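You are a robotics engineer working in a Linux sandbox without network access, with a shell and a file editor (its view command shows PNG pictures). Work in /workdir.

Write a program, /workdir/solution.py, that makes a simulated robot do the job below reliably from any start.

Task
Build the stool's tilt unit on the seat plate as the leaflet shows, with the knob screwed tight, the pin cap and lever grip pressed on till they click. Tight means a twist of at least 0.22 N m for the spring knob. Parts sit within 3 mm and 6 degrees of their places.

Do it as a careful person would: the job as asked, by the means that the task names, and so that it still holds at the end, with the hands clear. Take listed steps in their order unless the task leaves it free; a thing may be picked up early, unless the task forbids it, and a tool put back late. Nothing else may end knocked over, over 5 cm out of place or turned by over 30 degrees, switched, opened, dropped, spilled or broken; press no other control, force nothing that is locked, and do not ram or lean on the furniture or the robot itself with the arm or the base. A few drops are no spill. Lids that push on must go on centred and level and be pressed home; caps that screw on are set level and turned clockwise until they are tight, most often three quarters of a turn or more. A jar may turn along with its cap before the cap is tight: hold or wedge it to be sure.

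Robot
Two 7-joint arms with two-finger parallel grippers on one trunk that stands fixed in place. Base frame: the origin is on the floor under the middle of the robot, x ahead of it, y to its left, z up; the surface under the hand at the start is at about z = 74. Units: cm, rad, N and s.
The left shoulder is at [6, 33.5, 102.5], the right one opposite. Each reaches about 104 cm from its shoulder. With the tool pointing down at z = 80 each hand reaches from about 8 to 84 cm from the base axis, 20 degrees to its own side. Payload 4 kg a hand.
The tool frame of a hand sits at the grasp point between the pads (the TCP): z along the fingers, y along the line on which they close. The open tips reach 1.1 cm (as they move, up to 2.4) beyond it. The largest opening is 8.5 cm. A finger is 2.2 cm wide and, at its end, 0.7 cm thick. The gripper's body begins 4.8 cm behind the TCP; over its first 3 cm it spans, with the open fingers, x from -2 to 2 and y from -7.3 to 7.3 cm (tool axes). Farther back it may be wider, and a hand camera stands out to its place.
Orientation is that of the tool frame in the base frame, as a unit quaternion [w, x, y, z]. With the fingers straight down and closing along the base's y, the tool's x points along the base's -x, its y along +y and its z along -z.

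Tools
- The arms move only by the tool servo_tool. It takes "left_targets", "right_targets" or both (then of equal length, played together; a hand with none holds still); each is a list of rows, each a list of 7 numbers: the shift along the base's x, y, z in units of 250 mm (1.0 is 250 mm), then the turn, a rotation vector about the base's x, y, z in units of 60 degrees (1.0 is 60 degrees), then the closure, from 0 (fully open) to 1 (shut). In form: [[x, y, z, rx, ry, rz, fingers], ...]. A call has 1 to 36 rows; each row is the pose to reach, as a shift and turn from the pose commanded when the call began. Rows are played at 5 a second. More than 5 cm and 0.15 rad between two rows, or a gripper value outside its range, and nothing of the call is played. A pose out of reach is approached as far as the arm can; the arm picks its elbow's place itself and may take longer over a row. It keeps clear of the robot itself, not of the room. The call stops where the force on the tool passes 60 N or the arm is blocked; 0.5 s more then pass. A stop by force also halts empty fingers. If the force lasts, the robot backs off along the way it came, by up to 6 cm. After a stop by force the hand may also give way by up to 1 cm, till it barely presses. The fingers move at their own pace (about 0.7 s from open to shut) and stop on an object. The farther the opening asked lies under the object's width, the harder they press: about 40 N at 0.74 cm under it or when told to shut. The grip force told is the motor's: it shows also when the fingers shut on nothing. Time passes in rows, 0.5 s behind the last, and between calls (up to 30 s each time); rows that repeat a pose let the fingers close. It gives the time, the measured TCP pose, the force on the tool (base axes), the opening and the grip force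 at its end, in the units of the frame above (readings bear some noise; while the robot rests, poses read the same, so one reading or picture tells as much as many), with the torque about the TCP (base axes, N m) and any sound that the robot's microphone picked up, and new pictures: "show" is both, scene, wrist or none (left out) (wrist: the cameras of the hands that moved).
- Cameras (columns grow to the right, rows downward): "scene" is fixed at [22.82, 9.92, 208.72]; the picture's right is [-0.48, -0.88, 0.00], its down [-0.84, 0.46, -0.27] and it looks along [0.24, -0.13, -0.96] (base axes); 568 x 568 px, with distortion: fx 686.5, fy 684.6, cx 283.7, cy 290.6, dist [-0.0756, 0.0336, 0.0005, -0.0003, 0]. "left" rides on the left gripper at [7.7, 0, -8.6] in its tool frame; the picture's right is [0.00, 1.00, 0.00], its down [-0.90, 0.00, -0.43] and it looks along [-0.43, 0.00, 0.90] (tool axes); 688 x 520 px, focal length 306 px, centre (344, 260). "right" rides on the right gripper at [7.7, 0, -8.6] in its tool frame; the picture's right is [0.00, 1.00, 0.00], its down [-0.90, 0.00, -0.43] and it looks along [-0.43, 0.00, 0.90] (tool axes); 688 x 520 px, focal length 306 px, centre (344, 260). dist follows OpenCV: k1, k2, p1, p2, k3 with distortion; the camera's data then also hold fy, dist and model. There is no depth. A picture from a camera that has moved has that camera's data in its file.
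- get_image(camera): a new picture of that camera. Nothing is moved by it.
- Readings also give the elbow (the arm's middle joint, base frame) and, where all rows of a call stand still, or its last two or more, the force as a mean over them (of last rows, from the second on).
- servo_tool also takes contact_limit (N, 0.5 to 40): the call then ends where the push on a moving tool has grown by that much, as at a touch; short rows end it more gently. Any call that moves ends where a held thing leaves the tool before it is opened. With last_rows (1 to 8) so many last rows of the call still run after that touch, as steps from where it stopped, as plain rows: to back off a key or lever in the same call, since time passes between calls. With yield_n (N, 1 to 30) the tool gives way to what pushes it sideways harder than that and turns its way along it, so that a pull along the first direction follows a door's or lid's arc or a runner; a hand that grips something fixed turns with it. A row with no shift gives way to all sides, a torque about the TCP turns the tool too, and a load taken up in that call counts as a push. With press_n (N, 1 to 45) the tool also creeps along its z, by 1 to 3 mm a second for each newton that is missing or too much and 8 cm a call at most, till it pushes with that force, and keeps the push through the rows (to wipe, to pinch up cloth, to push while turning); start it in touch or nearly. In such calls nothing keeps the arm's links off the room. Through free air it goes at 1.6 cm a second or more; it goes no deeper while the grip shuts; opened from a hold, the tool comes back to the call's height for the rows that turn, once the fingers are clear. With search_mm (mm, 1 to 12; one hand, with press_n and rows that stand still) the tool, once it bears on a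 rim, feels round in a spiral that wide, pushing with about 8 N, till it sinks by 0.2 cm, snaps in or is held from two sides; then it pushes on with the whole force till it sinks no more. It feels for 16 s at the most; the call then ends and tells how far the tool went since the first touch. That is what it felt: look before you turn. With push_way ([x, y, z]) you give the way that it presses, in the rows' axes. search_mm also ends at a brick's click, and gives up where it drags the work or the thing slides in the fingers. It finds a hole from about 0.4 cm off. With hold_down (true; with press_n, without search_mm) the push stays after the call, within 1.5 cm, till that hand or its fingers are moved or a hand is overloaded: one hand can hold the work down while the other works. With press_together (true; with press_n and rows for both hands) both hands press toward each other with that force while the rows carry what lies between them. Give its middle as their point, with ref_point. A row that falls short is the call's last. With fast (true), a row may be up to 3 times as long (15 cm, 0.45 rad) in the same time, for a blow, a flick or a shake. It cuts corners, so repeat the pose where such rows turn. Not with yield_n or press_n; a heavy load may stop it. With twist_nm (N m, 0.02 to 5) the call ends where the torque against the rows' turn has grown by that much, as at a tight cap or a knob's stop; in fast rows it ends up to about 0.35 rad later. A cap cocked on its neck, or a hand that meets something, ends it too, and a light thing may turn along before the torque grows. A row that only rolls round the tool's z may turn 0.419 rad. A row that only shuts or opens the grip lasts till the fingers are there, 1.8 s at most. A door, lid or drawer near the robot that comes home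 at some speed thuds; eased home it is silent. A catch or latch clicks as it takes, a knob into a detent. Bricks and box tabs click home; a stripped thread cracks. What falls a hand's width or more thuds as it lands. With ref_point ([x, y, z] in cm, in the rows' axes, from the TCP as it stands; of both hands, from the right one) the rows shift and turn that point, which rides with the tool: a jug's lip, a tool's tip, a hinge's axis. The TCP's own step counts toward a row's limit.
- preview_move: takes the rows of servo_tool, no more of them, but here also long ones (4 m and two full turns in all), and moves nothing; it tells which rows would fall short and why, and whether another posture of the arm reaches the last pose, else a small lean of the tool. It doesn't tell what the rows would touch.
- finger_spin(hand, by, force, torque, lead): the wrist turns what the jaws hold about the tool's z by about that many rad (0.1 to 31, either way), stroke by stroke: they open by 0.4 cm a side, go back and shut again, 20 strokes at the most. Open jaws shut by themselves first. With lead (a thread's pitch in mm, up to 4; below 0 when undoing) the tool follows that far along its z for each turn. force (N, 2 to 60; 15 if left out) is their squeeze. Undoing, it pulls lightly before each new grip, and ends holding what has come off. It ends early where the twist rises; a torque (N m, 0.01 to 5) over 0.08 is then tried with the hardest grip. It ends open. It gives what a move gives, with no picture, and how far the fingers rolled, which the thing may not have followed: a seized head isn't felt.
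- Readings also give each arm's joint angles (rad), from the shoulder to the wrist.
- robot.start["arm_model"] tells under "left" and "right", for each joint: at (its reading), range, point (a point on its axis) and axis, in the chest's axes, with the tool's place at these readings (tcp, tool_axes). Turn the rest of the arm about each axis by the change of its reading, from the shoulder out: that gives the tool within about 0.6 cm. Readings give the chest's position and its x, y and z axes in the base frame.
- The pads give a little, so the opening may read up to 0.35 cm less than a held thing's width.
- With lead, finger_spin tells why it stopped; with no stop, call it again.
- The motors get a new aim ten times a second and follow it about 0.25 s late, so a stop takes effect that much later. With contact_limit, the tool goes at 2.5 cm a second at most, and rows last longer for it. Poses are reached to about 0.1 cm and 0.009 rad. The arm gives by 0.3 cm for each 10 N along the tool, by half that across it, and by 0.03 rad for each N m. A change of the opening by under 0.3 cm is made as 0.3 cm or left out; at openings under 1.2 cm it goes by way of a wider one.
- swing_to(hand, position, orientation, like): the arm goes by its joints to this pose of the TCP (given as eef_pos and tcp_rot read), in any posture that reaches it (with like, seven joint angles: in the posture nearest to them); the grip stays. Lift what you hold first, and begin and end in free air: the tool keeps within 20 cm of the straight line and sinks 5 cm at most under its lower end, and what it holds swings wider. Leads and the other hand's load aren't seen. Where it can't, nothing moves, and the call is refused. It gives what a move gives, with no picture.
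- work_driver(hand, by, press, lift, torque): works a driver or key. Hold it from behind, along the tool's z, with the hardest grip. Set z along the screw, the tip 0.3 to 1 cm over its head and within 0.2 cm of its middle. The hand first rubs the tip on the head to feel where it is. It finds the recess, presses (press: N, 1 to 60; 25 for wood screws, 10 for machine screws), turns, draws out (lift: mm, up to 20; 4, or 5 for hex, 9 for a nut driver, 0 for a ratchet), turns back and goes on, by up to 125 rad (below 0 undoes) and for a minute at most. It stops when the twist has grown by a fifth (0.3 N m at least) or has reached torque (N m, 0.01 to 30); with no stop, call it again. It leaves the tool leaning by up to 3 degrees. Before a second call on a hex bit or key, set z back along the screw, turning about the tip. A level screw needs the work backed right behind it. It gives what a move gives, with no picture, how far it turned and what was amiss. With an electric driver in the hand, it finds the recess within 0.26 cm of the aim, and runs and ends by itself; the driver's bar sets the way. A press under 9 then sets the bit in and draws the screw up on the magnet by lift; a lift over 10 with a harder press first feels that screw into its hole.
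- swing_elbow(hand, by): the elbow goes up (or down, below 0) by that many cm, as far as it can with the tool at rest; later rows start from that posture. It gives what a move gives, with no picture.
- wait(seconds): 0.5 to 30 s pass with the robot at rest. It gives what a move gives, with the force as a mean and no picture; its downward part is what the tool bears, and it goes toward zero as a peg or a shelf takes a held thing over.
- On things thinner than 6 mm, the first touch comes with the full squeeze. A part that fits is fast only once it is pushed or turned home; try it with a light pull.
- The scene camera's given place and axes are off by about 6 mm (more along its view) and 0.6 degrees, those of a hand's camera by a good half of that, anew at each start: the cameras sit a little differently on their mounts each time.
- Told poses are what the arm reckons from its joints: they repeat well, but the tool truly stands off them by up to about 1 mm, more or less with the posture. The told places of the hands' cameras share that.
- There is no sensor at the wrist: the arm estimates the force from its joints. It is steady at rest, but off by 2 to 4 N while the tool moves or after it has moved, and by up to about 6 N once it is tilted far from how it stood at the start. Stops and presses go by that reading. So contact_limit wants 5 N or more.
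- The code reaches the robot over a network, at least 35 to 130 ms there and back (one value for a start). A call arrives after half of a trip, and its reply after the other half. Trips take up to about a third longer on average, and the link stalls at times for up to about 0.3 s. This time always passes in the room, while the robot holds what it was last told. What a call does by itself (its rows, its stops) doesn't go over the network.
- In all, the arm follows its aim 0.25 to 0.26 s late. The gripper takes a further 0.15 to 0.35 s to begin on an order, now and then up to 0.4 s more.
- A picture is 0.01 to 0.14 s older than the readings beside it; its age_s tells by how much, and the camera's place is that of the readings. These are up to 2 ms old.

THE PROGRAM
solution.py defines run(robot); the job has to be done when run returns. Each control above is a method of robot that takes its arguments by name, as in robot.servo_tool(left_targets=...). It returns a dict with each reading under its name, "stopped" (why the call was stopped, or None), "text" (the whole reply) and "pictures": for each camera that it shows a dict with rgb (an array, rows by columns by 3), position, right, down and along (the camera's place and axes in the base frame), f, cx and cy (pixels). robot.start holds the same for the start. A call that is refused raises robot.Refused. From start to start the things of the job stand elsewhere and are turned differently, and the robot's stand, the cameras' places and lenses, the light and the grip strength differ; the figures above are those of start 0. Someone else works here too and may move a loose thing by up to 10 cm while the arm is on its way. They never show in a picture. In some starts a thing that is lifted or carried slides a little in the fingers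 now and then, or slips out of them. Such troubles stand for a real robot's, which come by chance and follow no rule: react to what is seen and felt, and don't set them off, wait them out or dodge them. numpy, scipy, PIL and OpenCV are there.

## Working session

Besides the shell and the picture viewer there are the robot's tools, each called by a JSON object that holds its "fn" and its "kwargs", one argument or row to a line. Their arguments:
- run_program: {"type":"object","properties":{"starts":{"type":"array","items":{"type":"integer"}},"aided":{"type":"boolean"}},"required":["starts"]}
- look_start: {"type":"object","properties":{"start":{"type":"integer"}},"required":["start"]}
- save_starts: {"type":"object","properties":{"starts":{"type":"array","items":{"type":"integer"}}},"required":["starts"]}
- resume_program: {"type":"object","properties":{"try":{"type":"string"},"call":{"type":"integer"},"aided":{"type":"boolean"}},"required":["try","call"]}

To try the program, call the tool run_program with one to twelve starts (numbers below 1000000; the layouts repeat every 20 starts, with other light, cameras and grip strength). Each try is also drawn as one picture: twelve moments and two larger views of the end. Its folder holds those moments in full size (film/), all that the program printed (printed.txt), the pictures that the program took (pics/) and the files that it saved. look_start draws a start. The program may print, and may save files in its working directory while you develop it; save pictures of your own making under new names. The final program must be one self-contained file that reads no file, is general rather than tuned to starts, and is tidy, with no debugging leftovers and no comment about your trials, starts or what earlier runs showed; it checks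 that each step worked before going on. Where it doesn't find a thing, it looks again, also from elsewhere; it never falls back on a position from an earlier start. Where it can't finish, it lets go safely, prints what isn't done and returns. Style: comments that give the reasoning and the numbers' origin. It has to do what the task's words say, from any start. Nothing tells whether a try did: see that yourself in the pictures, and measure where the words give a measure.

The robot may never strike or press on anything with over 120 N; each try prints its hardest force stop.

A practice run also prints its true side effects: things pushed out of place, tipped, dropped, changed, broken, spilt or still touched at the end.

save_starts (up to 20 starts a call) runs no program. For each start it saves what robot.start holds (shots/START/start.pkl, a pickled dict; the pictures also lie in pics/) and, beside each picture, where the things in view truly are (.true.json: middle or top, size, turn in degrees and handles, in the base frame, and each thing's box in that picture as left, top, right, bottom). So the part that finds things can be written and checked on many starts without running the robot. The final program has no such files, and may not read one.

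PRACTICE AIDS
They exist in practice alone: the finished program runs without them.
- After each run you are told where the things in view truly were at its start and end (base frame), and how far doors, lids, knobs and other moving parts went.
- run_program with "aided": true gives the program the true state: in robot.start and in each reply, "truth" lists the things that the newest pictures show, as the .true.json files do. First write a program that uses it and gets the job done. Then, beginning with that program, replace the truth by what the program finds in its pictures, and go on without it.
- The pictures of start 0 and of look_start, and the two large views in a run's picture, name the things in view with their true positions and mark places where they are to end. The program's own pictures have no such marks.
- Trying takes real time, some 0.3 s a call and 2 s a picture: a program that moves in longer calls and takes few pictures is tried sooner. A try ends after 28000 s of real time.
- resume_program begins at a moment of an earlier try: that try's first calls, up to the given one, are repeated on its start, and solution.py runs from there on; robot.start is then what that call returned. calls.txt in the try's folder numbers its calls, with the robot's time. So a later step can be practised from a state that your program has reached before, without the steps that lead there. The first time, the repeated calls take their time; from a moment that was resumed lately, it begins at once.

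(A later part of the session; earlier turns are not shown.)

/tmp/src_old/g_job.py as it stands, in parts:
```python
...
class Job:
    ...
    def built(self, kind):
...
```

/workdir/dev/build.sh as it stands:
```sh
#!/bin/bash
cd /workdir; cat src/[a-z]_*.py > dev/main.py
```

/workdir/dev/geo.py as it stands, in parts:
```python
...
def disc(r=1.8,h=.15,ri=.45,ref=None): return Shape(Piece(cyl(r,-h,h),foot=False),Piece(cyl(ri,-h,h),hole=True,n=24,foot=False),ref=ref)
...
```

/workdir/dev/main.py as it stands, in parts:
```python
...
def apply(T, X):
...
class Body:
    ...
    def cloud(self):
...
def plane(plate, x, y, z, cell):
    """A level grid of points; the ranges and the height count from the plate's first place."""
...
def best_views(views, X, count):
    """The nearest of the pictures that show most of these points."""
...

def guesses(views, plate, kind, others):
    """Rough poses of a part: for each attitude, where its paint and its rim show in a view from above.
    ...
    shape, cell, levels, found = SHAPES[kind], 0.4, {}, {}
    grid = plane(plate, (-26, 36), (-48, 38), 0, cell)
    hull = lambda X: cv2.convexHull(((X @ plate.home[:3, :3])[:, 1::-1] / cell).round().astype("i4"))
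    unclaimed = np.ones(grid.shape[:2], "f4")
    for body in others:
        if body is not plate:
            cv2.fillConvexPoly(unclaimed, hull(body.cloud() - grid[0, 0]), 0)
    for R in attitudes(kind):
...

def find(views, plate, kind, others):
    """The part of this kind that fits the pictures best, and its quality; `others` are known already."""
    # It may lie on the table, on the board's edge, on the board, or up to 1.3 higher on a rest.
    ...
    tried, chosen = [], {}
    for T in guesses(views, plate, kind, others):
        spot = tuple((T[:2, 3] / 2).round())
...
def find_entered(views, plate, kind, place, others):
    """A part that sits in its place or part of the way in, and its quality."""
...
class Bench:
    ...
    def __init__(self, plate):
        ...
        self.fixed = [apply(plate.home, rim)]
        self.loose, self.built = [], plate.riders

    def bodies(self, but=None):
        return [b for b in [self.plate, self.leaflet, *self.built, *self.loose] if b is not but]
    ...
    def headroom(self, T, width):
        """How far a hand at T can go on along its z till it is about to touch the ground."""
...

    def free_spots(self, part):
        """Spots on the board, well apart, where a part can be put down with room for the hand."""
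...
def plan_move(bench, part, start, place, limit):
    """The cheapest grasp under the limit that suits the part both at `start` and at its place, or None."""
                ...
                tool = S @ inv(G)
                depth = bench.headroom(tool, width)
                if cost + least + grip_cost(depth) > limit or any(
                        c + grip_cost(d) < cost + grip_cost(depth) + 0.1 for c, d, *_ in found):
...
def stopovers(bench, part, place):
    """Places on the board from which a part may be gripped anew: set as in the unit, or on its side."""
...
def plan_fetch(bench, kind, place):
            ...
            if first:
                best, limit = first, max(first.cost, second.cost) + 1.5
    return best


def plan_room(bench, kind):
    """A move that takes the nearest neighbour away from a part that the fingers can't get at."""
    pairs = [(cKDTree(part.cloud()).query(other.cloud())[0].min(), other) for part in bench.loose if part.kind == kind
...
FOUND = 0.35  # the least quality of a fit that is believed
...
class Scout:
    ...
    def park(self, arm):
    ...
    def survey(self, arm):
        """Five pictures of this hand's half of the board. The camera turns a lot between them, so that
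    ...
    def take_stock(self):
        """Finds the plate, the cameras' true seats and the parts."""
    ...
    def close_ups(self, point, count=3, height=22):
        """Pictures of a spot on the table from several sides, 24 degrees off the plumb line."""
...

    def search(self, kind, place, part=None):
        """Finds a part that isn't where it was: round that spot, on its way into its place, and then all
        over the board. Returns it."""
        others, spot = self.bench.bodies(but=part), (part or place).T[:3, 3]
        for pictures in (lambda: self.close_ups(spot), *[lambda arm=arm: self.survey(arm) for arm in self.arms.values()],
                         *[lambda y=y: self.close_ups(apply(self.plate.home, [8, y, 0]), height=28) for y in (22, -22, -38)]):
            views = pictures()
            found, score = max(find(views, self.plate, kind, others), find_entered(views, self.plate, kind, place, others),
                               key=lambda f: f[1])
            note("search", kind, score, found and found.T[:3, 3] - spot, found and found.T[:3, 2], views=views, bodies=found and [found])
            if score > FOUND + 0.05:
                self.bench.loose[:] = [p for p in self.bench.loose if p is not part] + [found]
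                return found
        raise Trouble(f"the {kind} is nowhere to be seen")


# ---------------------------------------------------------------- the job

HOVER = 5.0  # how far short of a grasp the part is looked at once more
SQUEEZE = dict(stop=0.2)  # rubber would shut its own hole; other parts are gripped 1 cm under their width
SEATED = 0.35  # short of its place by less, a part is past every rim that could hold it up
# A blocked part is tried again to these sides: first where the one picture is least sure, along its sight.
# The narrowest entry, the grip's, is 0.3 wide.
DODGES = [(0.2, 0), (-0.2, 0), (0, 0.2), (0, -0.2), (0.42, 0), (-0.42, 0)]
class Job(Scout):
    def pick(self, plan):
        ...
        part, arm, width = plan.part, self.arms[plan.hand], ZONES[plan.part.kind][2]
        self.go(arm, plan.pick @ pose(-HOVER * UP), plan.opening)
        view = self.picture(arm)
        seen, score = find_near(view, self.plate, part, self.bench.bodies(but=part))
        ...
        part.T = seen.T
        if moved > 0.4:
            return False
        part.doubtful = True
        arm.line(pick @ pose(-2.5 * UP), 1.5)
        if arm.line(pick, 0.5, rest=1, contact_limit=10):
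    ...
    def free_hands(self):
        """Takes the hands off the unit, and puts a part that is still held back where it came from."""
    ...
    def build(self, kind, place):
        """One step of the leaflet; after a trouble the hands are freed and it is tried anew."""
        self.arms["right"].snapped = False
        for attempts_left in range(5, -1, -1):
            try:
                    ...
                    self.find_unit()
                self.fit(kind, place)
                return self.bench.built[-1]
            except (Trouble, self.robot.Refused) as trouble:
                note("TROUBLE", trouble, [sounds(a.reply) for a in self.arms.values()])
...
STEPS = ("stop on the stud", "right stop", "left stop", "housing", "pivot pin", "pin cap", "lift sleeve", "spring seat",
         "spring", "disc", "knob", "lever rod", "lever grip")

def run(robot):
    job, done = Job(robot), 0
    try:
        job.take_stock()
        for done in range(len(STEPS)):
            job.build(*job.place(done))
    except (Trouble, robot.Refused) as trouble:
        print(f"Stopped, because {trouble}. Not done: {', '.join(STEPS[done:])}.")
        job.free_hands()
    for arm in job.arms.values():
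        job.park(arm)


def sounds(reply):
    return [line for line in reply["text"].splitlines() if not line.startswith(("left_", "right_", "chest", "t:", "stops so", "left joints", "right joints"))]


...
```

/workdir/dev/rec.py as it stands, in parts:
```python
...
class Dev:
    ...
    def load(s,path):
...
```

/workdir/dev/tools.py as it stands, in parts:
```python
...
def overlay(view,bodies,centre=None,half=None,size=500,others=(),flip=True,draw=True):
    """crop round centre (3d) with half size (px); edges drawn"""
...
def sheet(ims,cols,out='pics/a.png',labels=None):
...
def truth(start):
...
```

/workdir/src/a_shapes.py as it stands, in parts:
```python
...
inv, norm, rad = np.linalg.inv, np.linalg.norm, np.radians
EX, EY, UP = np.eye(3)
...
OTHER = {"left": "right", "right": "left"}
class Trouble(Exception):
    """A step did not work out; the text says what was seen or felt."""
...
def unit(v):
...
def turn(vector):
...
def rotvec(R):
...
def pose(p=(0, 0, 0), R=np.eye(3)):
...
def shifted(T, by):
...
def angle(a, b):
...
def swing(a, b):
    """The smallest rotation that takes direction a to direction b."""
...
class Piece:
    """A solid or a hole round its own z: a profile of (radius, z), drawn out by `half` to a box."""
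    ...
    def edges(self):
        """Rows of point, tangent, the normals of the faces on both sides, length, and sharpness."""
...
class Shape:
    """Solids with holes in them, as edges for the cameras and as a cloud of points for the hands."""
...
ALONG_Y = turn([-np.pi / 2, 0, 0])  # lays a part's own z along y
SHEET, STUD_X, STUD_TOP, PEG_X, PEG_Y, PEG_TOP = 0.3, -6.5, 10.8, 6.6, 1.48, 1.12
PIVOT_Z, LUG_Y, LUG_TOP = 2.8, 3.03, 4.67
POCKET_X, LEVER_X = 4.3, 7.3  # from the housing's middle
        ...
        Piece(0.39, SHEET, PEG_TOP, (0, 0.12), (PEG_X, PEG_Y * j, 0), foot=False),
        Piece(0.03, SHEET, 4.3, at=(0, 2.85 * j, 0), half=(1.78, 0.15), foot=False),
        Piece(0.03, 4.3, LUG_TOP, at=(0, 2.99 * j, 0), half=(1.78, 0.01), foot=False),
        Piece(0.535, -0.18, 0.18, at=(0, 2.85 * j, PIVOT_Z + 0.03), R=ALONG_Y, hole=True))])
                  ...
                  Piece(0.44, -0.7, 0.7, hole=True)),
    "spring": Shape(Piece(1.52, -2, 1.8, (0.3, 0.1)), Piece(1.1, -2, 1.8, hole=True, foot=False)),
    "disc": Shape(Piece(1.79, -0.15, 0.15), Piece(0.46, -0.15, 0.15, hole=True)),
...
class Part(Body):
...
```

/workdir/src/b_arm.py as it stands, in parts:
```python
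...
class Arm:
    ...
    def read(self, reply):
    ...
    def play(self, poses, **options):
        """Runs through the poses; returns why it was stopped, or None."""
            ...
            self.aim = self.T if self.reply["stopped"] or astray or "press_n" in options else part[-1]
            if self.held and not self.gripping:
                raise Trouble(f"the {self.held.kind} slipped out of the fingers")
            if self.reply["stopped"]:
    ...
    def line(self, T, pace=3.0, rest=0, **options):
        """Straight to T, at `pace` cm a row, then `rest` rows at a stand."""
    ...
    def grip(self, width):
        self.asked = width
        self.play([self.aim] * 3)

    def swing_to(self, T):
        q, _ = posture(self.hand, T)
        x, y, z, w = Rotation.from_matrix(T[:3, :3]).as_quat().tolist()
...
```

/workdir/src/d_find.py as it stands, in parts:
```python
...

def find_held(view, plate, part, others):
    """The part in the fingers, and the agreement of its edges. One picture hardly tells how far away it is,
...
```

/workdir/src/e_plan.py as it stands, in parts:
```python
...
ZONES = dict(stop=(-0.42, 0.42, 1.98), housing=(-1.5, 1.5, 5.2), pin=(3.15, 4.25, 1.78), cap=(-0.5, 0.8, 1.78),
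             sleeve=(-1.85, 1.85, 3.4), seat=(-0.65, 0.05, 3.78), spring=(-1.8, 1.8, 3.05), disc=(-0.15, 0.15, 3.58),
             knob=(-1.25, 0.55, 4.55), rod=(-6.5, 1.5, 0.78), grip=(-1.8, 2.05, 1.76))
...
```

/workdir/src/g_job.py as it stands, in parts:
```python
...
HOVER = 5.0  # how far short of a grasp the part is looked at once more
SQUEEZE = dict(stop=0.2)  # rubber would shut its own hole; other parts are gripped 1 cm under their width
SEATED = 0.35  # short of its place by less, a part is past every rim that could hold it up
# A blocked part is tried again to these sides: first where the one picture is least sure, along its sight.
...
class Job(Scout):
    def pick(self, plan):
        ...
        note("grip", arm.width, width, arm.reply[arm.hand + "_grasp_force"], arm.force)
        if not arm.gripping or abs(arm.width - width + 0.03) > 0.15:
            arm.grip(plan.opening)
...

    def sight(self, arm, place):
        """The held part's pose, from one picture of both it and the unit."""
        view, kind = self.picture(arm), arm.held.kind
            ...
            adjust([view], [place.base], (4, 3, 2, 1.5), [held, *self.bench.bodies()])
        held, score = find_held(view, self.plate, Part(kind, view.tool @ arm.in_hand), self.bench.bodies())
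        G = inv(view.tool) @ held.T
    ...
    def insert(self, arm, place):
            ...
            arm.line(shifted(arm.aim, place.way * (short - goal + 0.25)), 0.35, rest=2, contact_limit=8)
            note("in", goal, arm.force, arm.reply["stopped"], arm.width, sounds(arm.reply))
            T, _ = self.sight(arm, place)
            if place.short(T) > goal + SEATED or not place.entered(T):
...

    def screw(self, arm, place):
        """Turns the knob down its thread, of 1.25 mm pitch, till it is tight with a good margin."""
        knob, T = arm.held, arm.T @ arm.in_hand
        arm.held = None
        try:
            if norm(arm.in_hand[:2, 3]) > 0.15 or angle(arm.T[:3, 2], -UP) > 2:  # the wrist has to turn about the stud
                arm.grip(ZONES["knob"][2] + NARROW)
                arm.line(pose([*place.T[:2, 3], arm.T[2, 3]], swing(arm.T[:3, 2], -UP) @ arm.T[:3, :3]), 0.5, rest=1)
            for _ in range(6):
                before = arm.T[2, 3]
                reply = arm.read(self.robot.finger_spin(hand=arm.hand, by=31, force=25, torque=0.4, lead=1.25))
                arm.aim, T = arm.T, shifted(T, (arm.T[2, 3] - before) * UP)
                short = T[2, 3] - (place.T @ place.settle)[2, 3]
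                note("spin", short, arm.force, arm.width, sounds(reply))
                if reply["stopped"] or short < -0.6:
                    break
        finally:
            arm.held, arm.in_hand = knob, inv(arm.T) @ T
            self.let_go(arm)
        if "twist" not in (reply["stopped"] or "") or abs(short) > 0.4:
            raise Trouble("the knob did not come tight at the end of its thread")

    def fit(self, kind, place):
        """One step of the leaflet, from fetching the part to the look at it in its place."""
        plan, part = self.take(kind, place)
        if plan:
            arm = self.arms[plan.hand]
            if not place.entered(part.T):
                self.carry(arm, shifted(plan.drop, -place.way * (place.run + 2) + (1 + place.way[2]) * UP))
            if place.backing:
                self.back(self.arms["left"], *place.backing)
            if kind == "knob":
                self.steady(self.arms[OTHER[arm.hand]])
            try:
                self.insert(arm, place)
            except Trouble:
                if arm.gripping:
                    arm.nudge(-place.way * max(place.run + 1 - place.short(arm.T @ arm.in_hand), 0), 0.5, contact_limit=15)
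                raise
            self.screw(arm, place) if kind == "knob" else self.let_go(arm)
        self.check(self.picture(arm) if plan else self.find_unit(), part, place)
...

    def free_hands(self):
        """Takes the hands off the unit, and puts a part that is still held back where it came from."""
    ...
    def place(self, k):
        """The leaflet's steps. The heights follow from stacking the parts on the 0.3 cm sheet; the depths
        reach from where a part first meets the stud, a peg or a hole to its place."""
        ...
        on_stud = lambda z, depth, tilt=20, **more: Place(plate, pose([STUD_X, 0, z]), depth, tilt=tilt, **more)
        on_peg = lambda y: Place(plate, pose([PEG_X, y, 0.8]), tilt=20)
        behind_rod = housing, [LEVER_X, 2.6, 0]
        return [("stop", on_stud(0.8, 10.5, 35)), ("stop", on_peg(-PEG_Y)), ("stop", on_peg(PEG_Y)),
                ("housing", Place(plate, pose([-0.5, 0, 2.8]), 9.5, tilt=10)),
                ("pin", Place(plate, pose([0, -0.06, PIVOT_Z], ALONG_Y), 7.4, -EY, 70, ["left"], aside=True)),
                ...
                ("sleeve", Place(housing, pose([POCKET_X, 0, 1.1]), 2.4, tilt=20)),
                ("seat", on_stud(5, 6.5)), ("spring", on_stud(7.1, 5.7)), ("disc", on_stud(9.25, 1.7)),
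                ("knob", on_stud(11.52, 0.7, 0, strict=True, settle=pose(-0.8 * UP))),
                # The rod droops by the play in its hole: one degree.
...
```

```bash
cd /workdir && python - <<'E'
import re
def sub(f,a,b,n=1):
    s=open(f).read(); assert s.count(a)>=1,(f,a); assert n!=1 or s.count(a)==1,(f,a,s.count(a)); open(f,'w').write(s.replace(a,b))
A,B,C,D,E,G=['src/'+x for x in('a_shapes.py','b_arm.py','c_view.py','d_find.py','e_plan.py','g_job.py')]
sub(A,'''= 0.3, -6.5, 10.8, 6.6, 1.48, 1.12
PIVOT_Z, LUG_Y, LUG_TOP = 2.8, 3.03, 4.67''','''= 0.4, -6.5, 10.9, 6.6, 1.48, 1.22
PIVOT_Z = SHEET + 1.0 + 1.5  # a stop and half the housing above the sheet
DECK = PIVOT_Z + 1.5  # the housing's top''')
sub(A,'Piece(0.03, SHEET, 4.3, at','Piece(0.03, SHEET, DECK, at')
sub(A,'Piece(0.03, 4.3, LUG_TOP, at','Piece(0.03, DECK, 4.77, at')
sub(A,'Shape(Piece(1.52, -2, 1.8, (0.3, 0.1)), Piece(1.1, -2, 1.8, hole=True, foot=False))','Shape(Piece(1.55, -2, 1.85, (0.3, 0.12)), Piece(1.11, -2, 1.85, hole=True, foot=False))')
sub(B,'''            if self.held and not self.gripping:
''','''            if self.held and (not self.gripping or "left the tool" in (self.reply["stopped"] or "")):
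''')
sub(B,'''        self.asked = width
        self.play([self.aim] * 3)
''','''        self.asked = width
        for _ in range(3):  # a soft touch on rubber can end a call before the fingers are there
            if not self.play([self.aim] * 3):
                break
''')
s=open(D).read(); i=s.index('def find_held')
open(D,'w').write(s[:i]+'''def find_held(view, plate, part, others, way):
    """The part in the fingers, and the agreement of its edges. One picture hardly tells how far away it is,
    so a shift across the sight of over 0.3 mm counts as a slide along `way`, in which it was last loaded."""
    ray, closing = unit(part.T[:3, 3] - view.eye), view.tool[:3, 1]
    across, way = unit(np.cross(closing, ray)), unit(way - closing * (way @ closing))

    def fit(T, depth, pitch):
        held = Part(part.kind, T, (0.1, 0.03, depth, 0.005, pitch, 0.005))
        held.axes = np.c_[across, closing, ray]
        adjust([view], [held], (5, 4, 3, 2, 1.5, 1.5), others)
        return held, agreement([view], held, others)[0]

    near = fit(part.T, 0.012, 0.01)
    shift = (near[0].T - part.T)[:3, 3] @ across
    if abs(shift) > 0.03 and abs(way @ across) > 0.3:
        near = fit(shifted(part.T, way * (shift - 0.03 * np.sign(shift)) / (way @ across)), 0.012, 0.01)
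    # It may also have slid far, or have turned between the pads.
    shifts = np.outer(np.arange(-2, 2.1, 0.1), way)
    tried = [(score, shifted(T, shift)) for pitch in rad(np.arange(-30, 31, 6))
             for T in [pose(part.T[:3, 3], turn(pitch * closing) @ part.T[:3, :3])]
             for score, shift in zip(template_scores([view], plate, part.kind, T, shifts), shifts)]
    far = max((fit(T, 0.025, 0.1) for T in (near[0].T, max(tried, key=lambda t: t[0])[1])), key=lambda f: f[1])
    note("held", shift, near[1], far[1], (far[0].T[:3, 3] - part.T[:3, 3]) @ far[0].axes, np.degrees(rotvec(far[0].T[:3, :3] @ part.T[:3, :3].T) @ closing))
    return far if far[1] > near[1] + 0.15 else near
''')
sub(E,'spring=(-1.8, 1.8, 3.05)','spring=(-1.8, 1.8, 3.07)')
sub(G,'SQUEEZE = dict(stop=0.2)','SQUEEZE = dict(stop=0.35)')
sub(G,'SEATED = 0.35','SEATED = 0.45')
sub(G,'abs(arm.width - width + 0.03) > 0.15:','not -0.25 < arm.width - width < 0.15:  # pads and rubber give')
sub(G,'''    def sight(self, arm, place):
        """The held part's pose, from one picture of both it and the unit."""''','''    def sight(self, arm, place, load=-UP):
        """The held part's pose, from one picture of both it and the unit, and the line of sight to it."""''')
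sub(G,'Part(kind, view.tool @ arm.in_hand), self.bench.bodies())','Part(kind, view.tool @ arm.in_hand), self.bench.bodies(), load)')
sub(G,'''arm.width, sounds(arm.reply))
            T, _ = self.sight(arm, place)''','''arm.width, sounds(arm.reply))
            T, _ = self.sight(arm, place, place.way)''')
s=open(G).read(); i=s.index('    def screw'); j=s.index('    def free_hands')
open(G,'w').write(s[:i]+'''    def screw(self, arm, place):
        """Turns the knob down its thread, of 1.25 mm pitch, to 0.4 N m: the 0.22 asked, with a margin for the
        wrist's estimate. The 0.7 cm of thread take about three calls."""
        knob, T = arm.held, arm.T @ arm.in_hand
        arm.held = None  # the fingers open between the strokes
        try:
            if norm(arm.in_hand[:2, 3]) > 0.15 or angle(arm.T[:3, 2], -UP) > 2:  # the wrist has to turn about the stud
                arm.grip(ZONES["knob"][2] + NARROW)
                arm.line(pose([*place.T[:2, 3], arm.T[2, 3]], swing(arm.T[:3, 2], -UP) @ arm.T[:3, :3]), 0.5, rest=1)
            for _ in range(6):
                stopped = arm.read(self.robot.finger_spin(hand=arm.hand, by=31, force=25, torque=0.4, lead=1.25))["stopped"]
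                arm.aim = arm.T
                note("spin", (arm.T @ arm.in_hand)[2, 3] - (place.T @ place.settle)[2, 3], arm.force, arm.width, sounds(arm.reply))
                if stopped:
                    break
        finally:
            arm.held, arm.in_hand = knob, inv(arm.T) @ T
            self.let_go(arm)
        if "twist" not in (stopped or ""):
            raise Trouble("the knob did not come tight")

    def bring(self, plan):
        """Takes the held part into its place, with the other hand's help where it is needed, and lets go."""
        arm, part, place = self.arms[plan.hand], plan.part, plan.place
        if not place.entered(part.T):
            self.carry(arm, shifted(plan.drop, -place.way * (place.run + 2) + (1 + place.way[2]) * UP))
        if place.backing:
            self.back(self.arms["left"], *place.backing)
        if part.kind == "knob":
            self.steady(self.arms[OTHER[arm.hand]])
        try:
            self.insert(arm, place)
        except Trouble:
            if arm.gripping:
                arm.nudge(-place.way * max(place.run + 1 - place.short(arm.T @ arm.in_hand), 0), 0.5, contact_limit=15)
            raise
        if part.kind == "knob":
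            self.screw(arm, place)
        else:
            self.let_go(arm)

    def fit(self, kind, place):
        """One step of the leaflet, from fetching the part to the look at it in its place."""
        plan, part = self.take(kind, place)
        if plan:
            self.bring(plan)
        self.check(self.picture(self.arms[plan.hand]) if plan else self.find_unit(), part, place)
        to_press = kind in ("cap", "grip") and not self.arms["right"].snapped
        if to_press:
            self.click(part, place)
        self.bench.loose.remove(part)
        self.bench.built.append(part)
        for arm in self.arms.values():
            if arm.steadying is not None:
                self.rise(arm)
        if to_press:
            self.find_unit()  # the squeeze shifts it

'''+s[j:])
sub(G,'The heights follow from stacking the parts on the 0.3 cm sheet','The heights follow from stacking the parts on the sheet')
sub(G,'pose([PEG_X, y, 0.8])','pose([PEG_X, y, SHEET + 0.5])')
sub(G,'on_stud(0.8, 10.5, 35)','on_stud(SHEET + 0.5, 10.5, 35)')
sub(G,'pose([-0.5, 0, 2.8])','pose([-0.5, 0, PIVOT_Z])')
sub(G,'''("seat", on_stud(5, 6.5)), ("spring", on_stud(7.1, 5.7)), ("disc", on_stud(9.25, 1.7)),
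                ("knob", on_stud(11.52, 0.7, 0, strict=True, settle=pose(-0.8 * UP))),''','''("seat", on_stud(DECK + 0.7, 6.5)), ("spring", on_stud(DECK + 2.8, 5.7)),
                ("disc", on_stud(DECK + 4.95, 1.7)),
                # The knob rests on the thread's start, 0.7 above the disc.
                ("knob", on_stud(DECK + 7.1, 0.7, 0, strict=True, settle=pose(-0.7 * UP))),''')
E
grep -n "LUG_" src/*.py; cat t10.py; ls runs/010_start*/ | head -20; ls -d runs/01[01]_start*
```

```text
import sys; sys.path.insert(0,'dev')
from tools import *
from main import *
import time
def job_of(d):
    views,plate,st=survey(d)
    c=d+'/parts.pkl'
    if not os.path.exists(c):
        others=[plate,Body(LEAFLET,plate.T)]
        for kind in KIT:
            others.append(find(views,plate,kind,others)[0])
        pickle.dump([(p.kind,p.T) for p in others[2:]],open(c,'wb'))
    b=Bench(plate); b.loose=[Part(k,T) for k,T in pickle.load(open(c,'rb'))]
    for p in b.loose: b.add_rest(p)
    j=Job.__new__(Job); j.plate=plate; j.bench=b
    return j,st
def show(pl):
    kind=pl.part.kind; G=pl.in_hand; w=ZONES[kind][2]; zm=np.mean(ZONES[kind][:2]); m=apply(G,[0,0,zm])
    return f"cost {pl.cost:.1f} {pl.hand:5} tilt {np.degrees(np.arctan2(G[0,2],-G[2,2])):.0f} x {m[0]:.2f} depth {fingertip(w)-m[2]:.2f} +{pl.opening-w:.1f} lean {angle(pl.pick[:3,2],-UP):.0f}/{angle(pl.drop[:3,2],-UP):.0f} strain {posture(pl.hand,pl.pick)[1]:.1f}/{posture(pl.hand,pl.drop)[1]:.1f}"
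if __name__=='__main__':
  for d in SURVEYS:
    if d.split('start')[-1] not in sys.argv[2:]: continue
    j,st=job_of(d); b=j.bench; print('start',st,b.plate.T[:2,3])
    for k in range(13):
        kind,place=j.place(k)
        for _ in range(3):
            t0=time.time(); pl=plan_fetch(b,kind,place); dt=time.time()-t0
            if pl is None: p=[p for p in b.loose if p.kind==kind][0]; print(f"  {kind:8}{dt:4.1f}s NONE at",apply(inv(b.plate.T),p.T[:3,3])); break
            p=pl.part
            if pl.place is not place or pl.cost>float(sys.argv[1]) or _: print(f"  {kind:8}{dt:4.1f}s",show(pl),'' if pl.place is place else f'via {pl.place.local[:3,3].round(1)} {pl.place.local[:3,2].round(1)}')
            if pl.place is place: break
            p.T=pl.place.T
        b.loose.remove(p); b.built.append(Part(kind,place.T))
runs/010_start23/:
cal.pkl
calls.txt
film
film.png
log.txt
parts.pkl
pics
printed.txt
solution.py
survey.pkl

runs/010_start28/:
cal.pkl
calls.txt
film
film.png
log.txt
parts.pkl
pics
runs/010_start23
runs/010_start28
runs/010_start35
runs/011_start20
runs/011_start24
runs/011_start27
runs/011_start29
runs/011_start31
runs/011_start33
runs/011_start34
runs/011_start36
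runs/011_start38
```

```bash
cd /workdir && bash dev/build.sh && python - <<'E'
import pickle,glob,os
for d in sorted(glob.glob('runs/01[01]_start*')):
    raws,touch=pickle.load(open(d+'/survey.pkl','rb')); pickle.dump((raws,touch-0.1),open(d+'/survey.pkl','wb'))
    m,e,T=pickle.load(open(d+'/cal.pkl','rb')); T[2,3]-=0.1; pickle.dump((m,e,T),open(d+'/cal.pkl','wb'))
    P=pickle.load(open(d+'/parts.pkl','rb'))
    for k,T in P: T[2,3]-=0.1
    pickle.dump(P,open(d+'/parts.pkl','wb'))
E
(python t10.py 3.5 36 34 > /tmp/a.txt 2>&1 &  python t10.py 3.5 31 28 > /tmp/b.txt 2>&1; wait); cat /tmp/a.txt /tmp/b.txt
```

```text
start 34 [68.225 -0.163]
  cap      5.3s cost 1.5 right tilt -90 x 0.00 depth 0.20 +2.2 lean 0/0 strain 0.0/0.0 via [-16.    4.    0.9] [-0.  1.  0.]
  cap      0.8s cost 2.9 right tilt -110 x -1.13 depth -0.02 +2.2 lean 20/20 strain 0.1/0.0 
  knob     0.8s cost 1.1 right tilt 20 x -0.46 depth 0.65 +2.2 lean 20/20 strain 0.6/0.0 via [-15.    7.    1.3] [ 0. -0.  1.]
  knob     0.1s cost 0.5 left  tilt 0 x 0.00 depth 0.80 +2.2 lean 0/0 strain 0.0/0.0 
start 36 [64.682 -3.608]
  knob     7.8s NONE at [ 18.814 -31.627   0.55 ]
start 28 [68.189  6.965]
  knob     0.9s cost 1.6 right tilt 40 x -0.55 depth 0.46 +2.2 lean 29/40 strain 0.0/0.0 via [-15.   -6.    1.3] [ 0. -0.  1.]
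  knob     0.1s cost 0.5 left  tilt 0 x 0.00 depth 0.80 +2.2 lean 0/0 strain 0.0/0.0 
start 31 [68.23 -0.11]
  knob     0.7s cost 0.9 right tilt 20 x -0.46 depth 0.65 +2.2 lean 8/20 strain 0.1/0.0 via [-15.    7.    1.3] [-0.  0.  1.]
  knob     0.1s cost 0.5 left  tilt 0 x 0.00 depth 0.80 +2.2 lean 0/0 strain 0.0/0.0 
```

```bash
cd /workdir && python - <<'E'
import sys; sys.path.insert(0,'dev')
from tools import *
from main import *
from t10 import *
j,st=job_of('runs/011_start36'); b=j.bench
print(b.plate.T[:3,3])
for p in b.loose: print(p.kind,p.T[:3,3].round(1),p.T[:3,2].round(2))
print([t for t in truth(36) if t['kind']=='knob'])
views,plate,_=survey('runs/011_start36')
k=[p for p in b.loose if p.kind=='knob'][0]
vs=best_views(views,k.cloud()[::20],3)
sheet([overlay(v,[k],half=90,size=450) for v in vs],3)
E
```

```text
[64.682 -3.608 74.87 ]
housing [51.4 22.5 76.4] [ 0. -0.  1.]
stop [ 50.9 -13.2  75.4] [-0. -0.  1.]
stop [47.4  0.9 75.4] [-0. -0.  1.]
stop [81.7 28.5 74.8] [0.03 0.47 0.88]
cap [ 56.1 -28.9  76.7] [0.03 1.   0.  ]
spring [ 70.3 -22.   76.8] [-0. -0.  1.]
pin [75.6 17.8 76.8] [0. 1. 0.]
knob [ 83.6 -35.2  75.4] [ 0.05  0.24 -0.97]
grip [ 56.1 -19.5  76.7] [-0.  1. -0.]
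disc [ 78.2 -19.6  76. ] [ 0. -0.  1.]
seat [ 47.1 -33.8  75.5] [-0. -0.  1.]
rod [ 50.7 -23.7  76.8] [-0.  1.  0.]
sleeve [ 69.2 -28.1  76.9] [0. 0. 1.]
[{'name': 'spring knob', 'centre': [83.4, -35.4, 76.0], 'size': [4.6, 4.6, 2.6], 'yaw': 28.0, 'tilt': 22, 'foot_top_z': [73.6, 78.4], 'box': [357, 149, 379, 171], 'kind': 'knob'}]
```

View /workdir/pics/a.png

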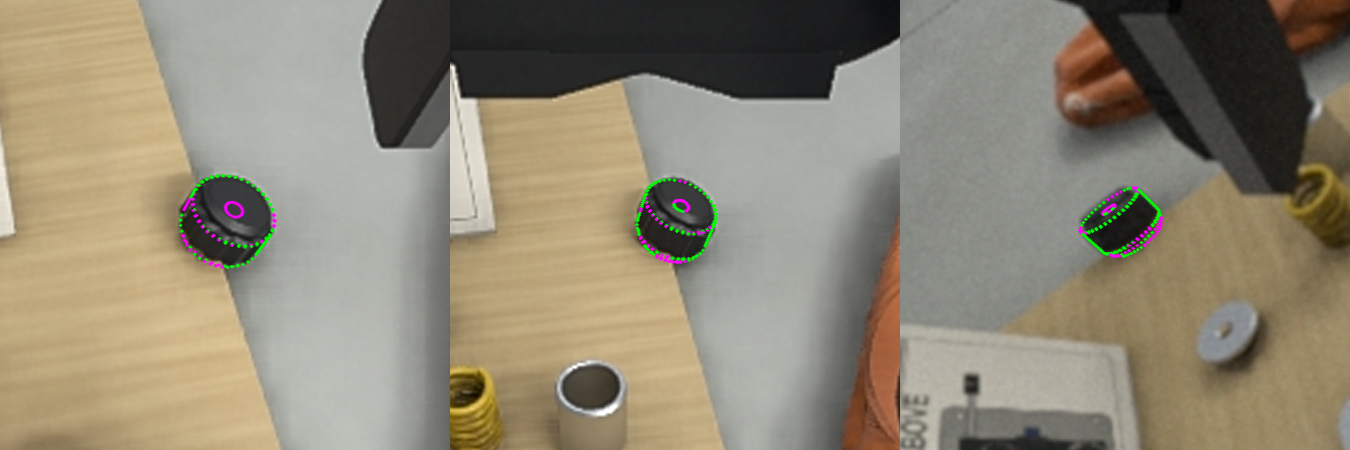

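```bash
cd /workdir && cat > dev/ed.py <<'E'
A,B,C,D,E,G=['/workdir/src/'+x for x in('a_shapes.py','b_arm.py','c_view.py','d_find.py','e_plan.py','g_job.py')]
def sub(f,a,b):
    s=open(f).read(); assert s.count(a)==1,(f,a,s.count(a)); open(f,'w').write(s.replace(a,b))
def block(f,start,end,new):
    s=open(f).read(); assert s.count(start)==1,(start,s.count(start)); i=s.index(start); j=s.index(end,i+1) if end else len(s); open(f,'w').write(s[:i]+new+s[j:])
E
python - <<'E'
import sys; sys.path.insert(0,'dev')
from ed import *
sub(D,'''def guesses(views, plate, kind, others):''','''def guesses(views, plate, kind, others, floor):''')
sub(D,'''    grid = plane(plate, (-26, 36), (-48, 38), 0, cell)
''','''    grid = plane(plate, *(((-14, 13), (-8, 8)) if floor else ((-26, 36), (-48, 38))), floor, cell)
''')
sub(D,'''        if body is not plate:
            cv2.fill''','''        if body is not plate and (not floor or body.cloud()[:, 2].max() > grid[0, 0, 2] + 0.2):
            cv2.fill''')
sub(D,'''def find(views, plate, kind, others):
    """The part of this kind that fits the pictures best, and its quality; `others` are known already."""''','''def find(views, plate, kind, others, floor=0):
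    """The part of this kind that fits the pictures best, and its quality; `others` are known already.
    With a `floor` it is looked for on the unit, at that height."""''')
sub(D,'for T in guesses(views, plate, kind, others):','for T in guesses(views, plate, kind, others, floor):')
sub(E,'''        self.loose, self.built = [], plate.riders
''','''        self.loose, self.built = [], plate.riders
        self.tried = []  # the tool poses that the present step has used already
''')
sub(E,'''    def free_spots(self, part):''','''    def handicap(self, tool):
        """A cost for poses like those tried before, so that a second attempt differs from the first."""
        return sum(0.8 for T in self.tried
                   if norm((T - tool)[:3, 3]) < 3 and norm(rotvec(T[:3, :3] @ tool[:3, :3].T)) < rad(20))

    def free_spots(self, part):''')
sub(E,'''                depth = bench.headroom(tool, width)
''','''                cost, depth = cost + bench.handicap(tool), bench.headroom(tool, width)
''')
sub(E,'''                best, limit = first, max(first.cost, second.cost) + 1.5
    return best
''','''                best, limit = first, max(first.cost, second.cost) + 1.5
    # A part that lies upside down takes two stopovers, the first on its side.
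    turns = (plan_move(bench, part, part.T, stopover, limit) for part in parts for stopover in stopovers(bench, part, place)
             if stopover.T[2, 2] > part.T[2, 2] + 0.5)
    return best or next(filter(None, turns), None)
''')
block(G,'    def search(','\n\n# -----','''    def search(self, kind, place, part=None):
        """Finds a part that isn't where it was: round that spot first, and then all over the board and
        beside it. It may also lie on the housing, or part of the way into its place. Returns it."""
        others, spot = self.bench.bodies(but=part), (part or place).T[:3, 3]
        floors = (0, DECK) if any(p.kind == "housing" for p in self.bench.built) else (0,)

        def best(views):
            found, score = max([find(views, self.plate, kind, others, floor) for floor in floors]
                               + [find_entered(views, self.plate, kind, place, others)], key=lambda f: f[1])
            note("search", kind, score, found and found.T[:3, 3] - spot, found and found.T[:3, 2], views=views, bodies=found and [found])
            return found, score

        for stage, pictures in enumerate([
                lambda: self.close_ups(spot), *[lambda arm=arm: self.survey(arm) for arm in self.arms.values()],
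                *[lambda y=y: self.close_ups(apply(self.plate.home, [8, y, 0]), height=28) for y in (22, -22, -38)]]):
            found, score = best(pictures())
            if score > FOUND - 0.1 and (stage or norm((found.T[:3, 3] - spot)[:2]) > 7):  # seen only from afar
                found, score = best(self.close_ups(found.T[:3, 3]))
            if score > FOUND + 0.05:
                self.bench.loose[:] = [p for p in self.bench.loose if p is not part] + [found]
                return found
        raise Trouble(f"the {kind} is nowhere to be seen")
''')
sub(G,'''        self.go(arm, plan.pick @ pose(-HOVER * UP), plan.opening)
''','''        self.bench.tried.append(plan.pick)
        self.go(arm, plan.pick @ pose(-HOVER * UP), plan.opening)
''')
sub(G,'''        if moved > 0.4:
            return False
''','''        if moved > 0.4:
            self.bench.tried.pop()
            return False
''')
sub(G,'''        if place.backing:
            self.back(self.arms["left"], *place.backing)
''','''        self.bench.tried.append(plan.drop)
        if place.backing:
            self.back(self.arms["left"], *place.backing)
''')
sub(G,'''        self.arms["right"].snapped = False
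''','''        self.arms["right"].snapped, self.bench.tried = False, []
''')
sub(G,'''                self.fit(kind, place)
                return self.bench.built[-1]
''','''                return self.fit(kind, place)
''')
block(G,'def run(robot)','\n\ndef sounds','''def run(robot):
    job, done = Job(robot), 0
    try:
        job.take_stock()
        for done in range(len(STEPS)):
            job.build(*job.place(done))
    except (Trouble, robot.Refused) as trouble:
        print(f"Stopped, because {trouble}. Not done: {', '.join(STEPS[done:])}.")
    try:
        job.free_hands()
        for arm in job.arms.values():
            job.park(arm)
    except (Trouble, robot.Refused) as trouble:
        print(f"The hands could not be parked, because {trouble}.")
''')
E
bash dev/build.sh; python t10.py 3.5 36; python -m pyflakes dev/main.py 2>&1 | head
```

```text
start 36 [64.682 -3.608]
  knob    10.7s cost 2.4 right tilt -120 x -0.42 depth 0.65 +2.2 lean 50/33 strain 0.0/0.1 via [-15.   13.    2.2] [ 0. -1.  0.]
  knob     0.9s cost 2.2 left  tilt 50 x -0.39 depth 0.47 +2.2 lean 40/50 strain 0.0/0.0 via [-15.   13.    1.3] [-0. -0.  1.]
  knob     0.1s cost 0.5 left  tilt 0 x 0.00 depth 0.80 +2.2 lean 0/0 strain 0.0/0.0 
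python3.13: No module named pyflakes
```

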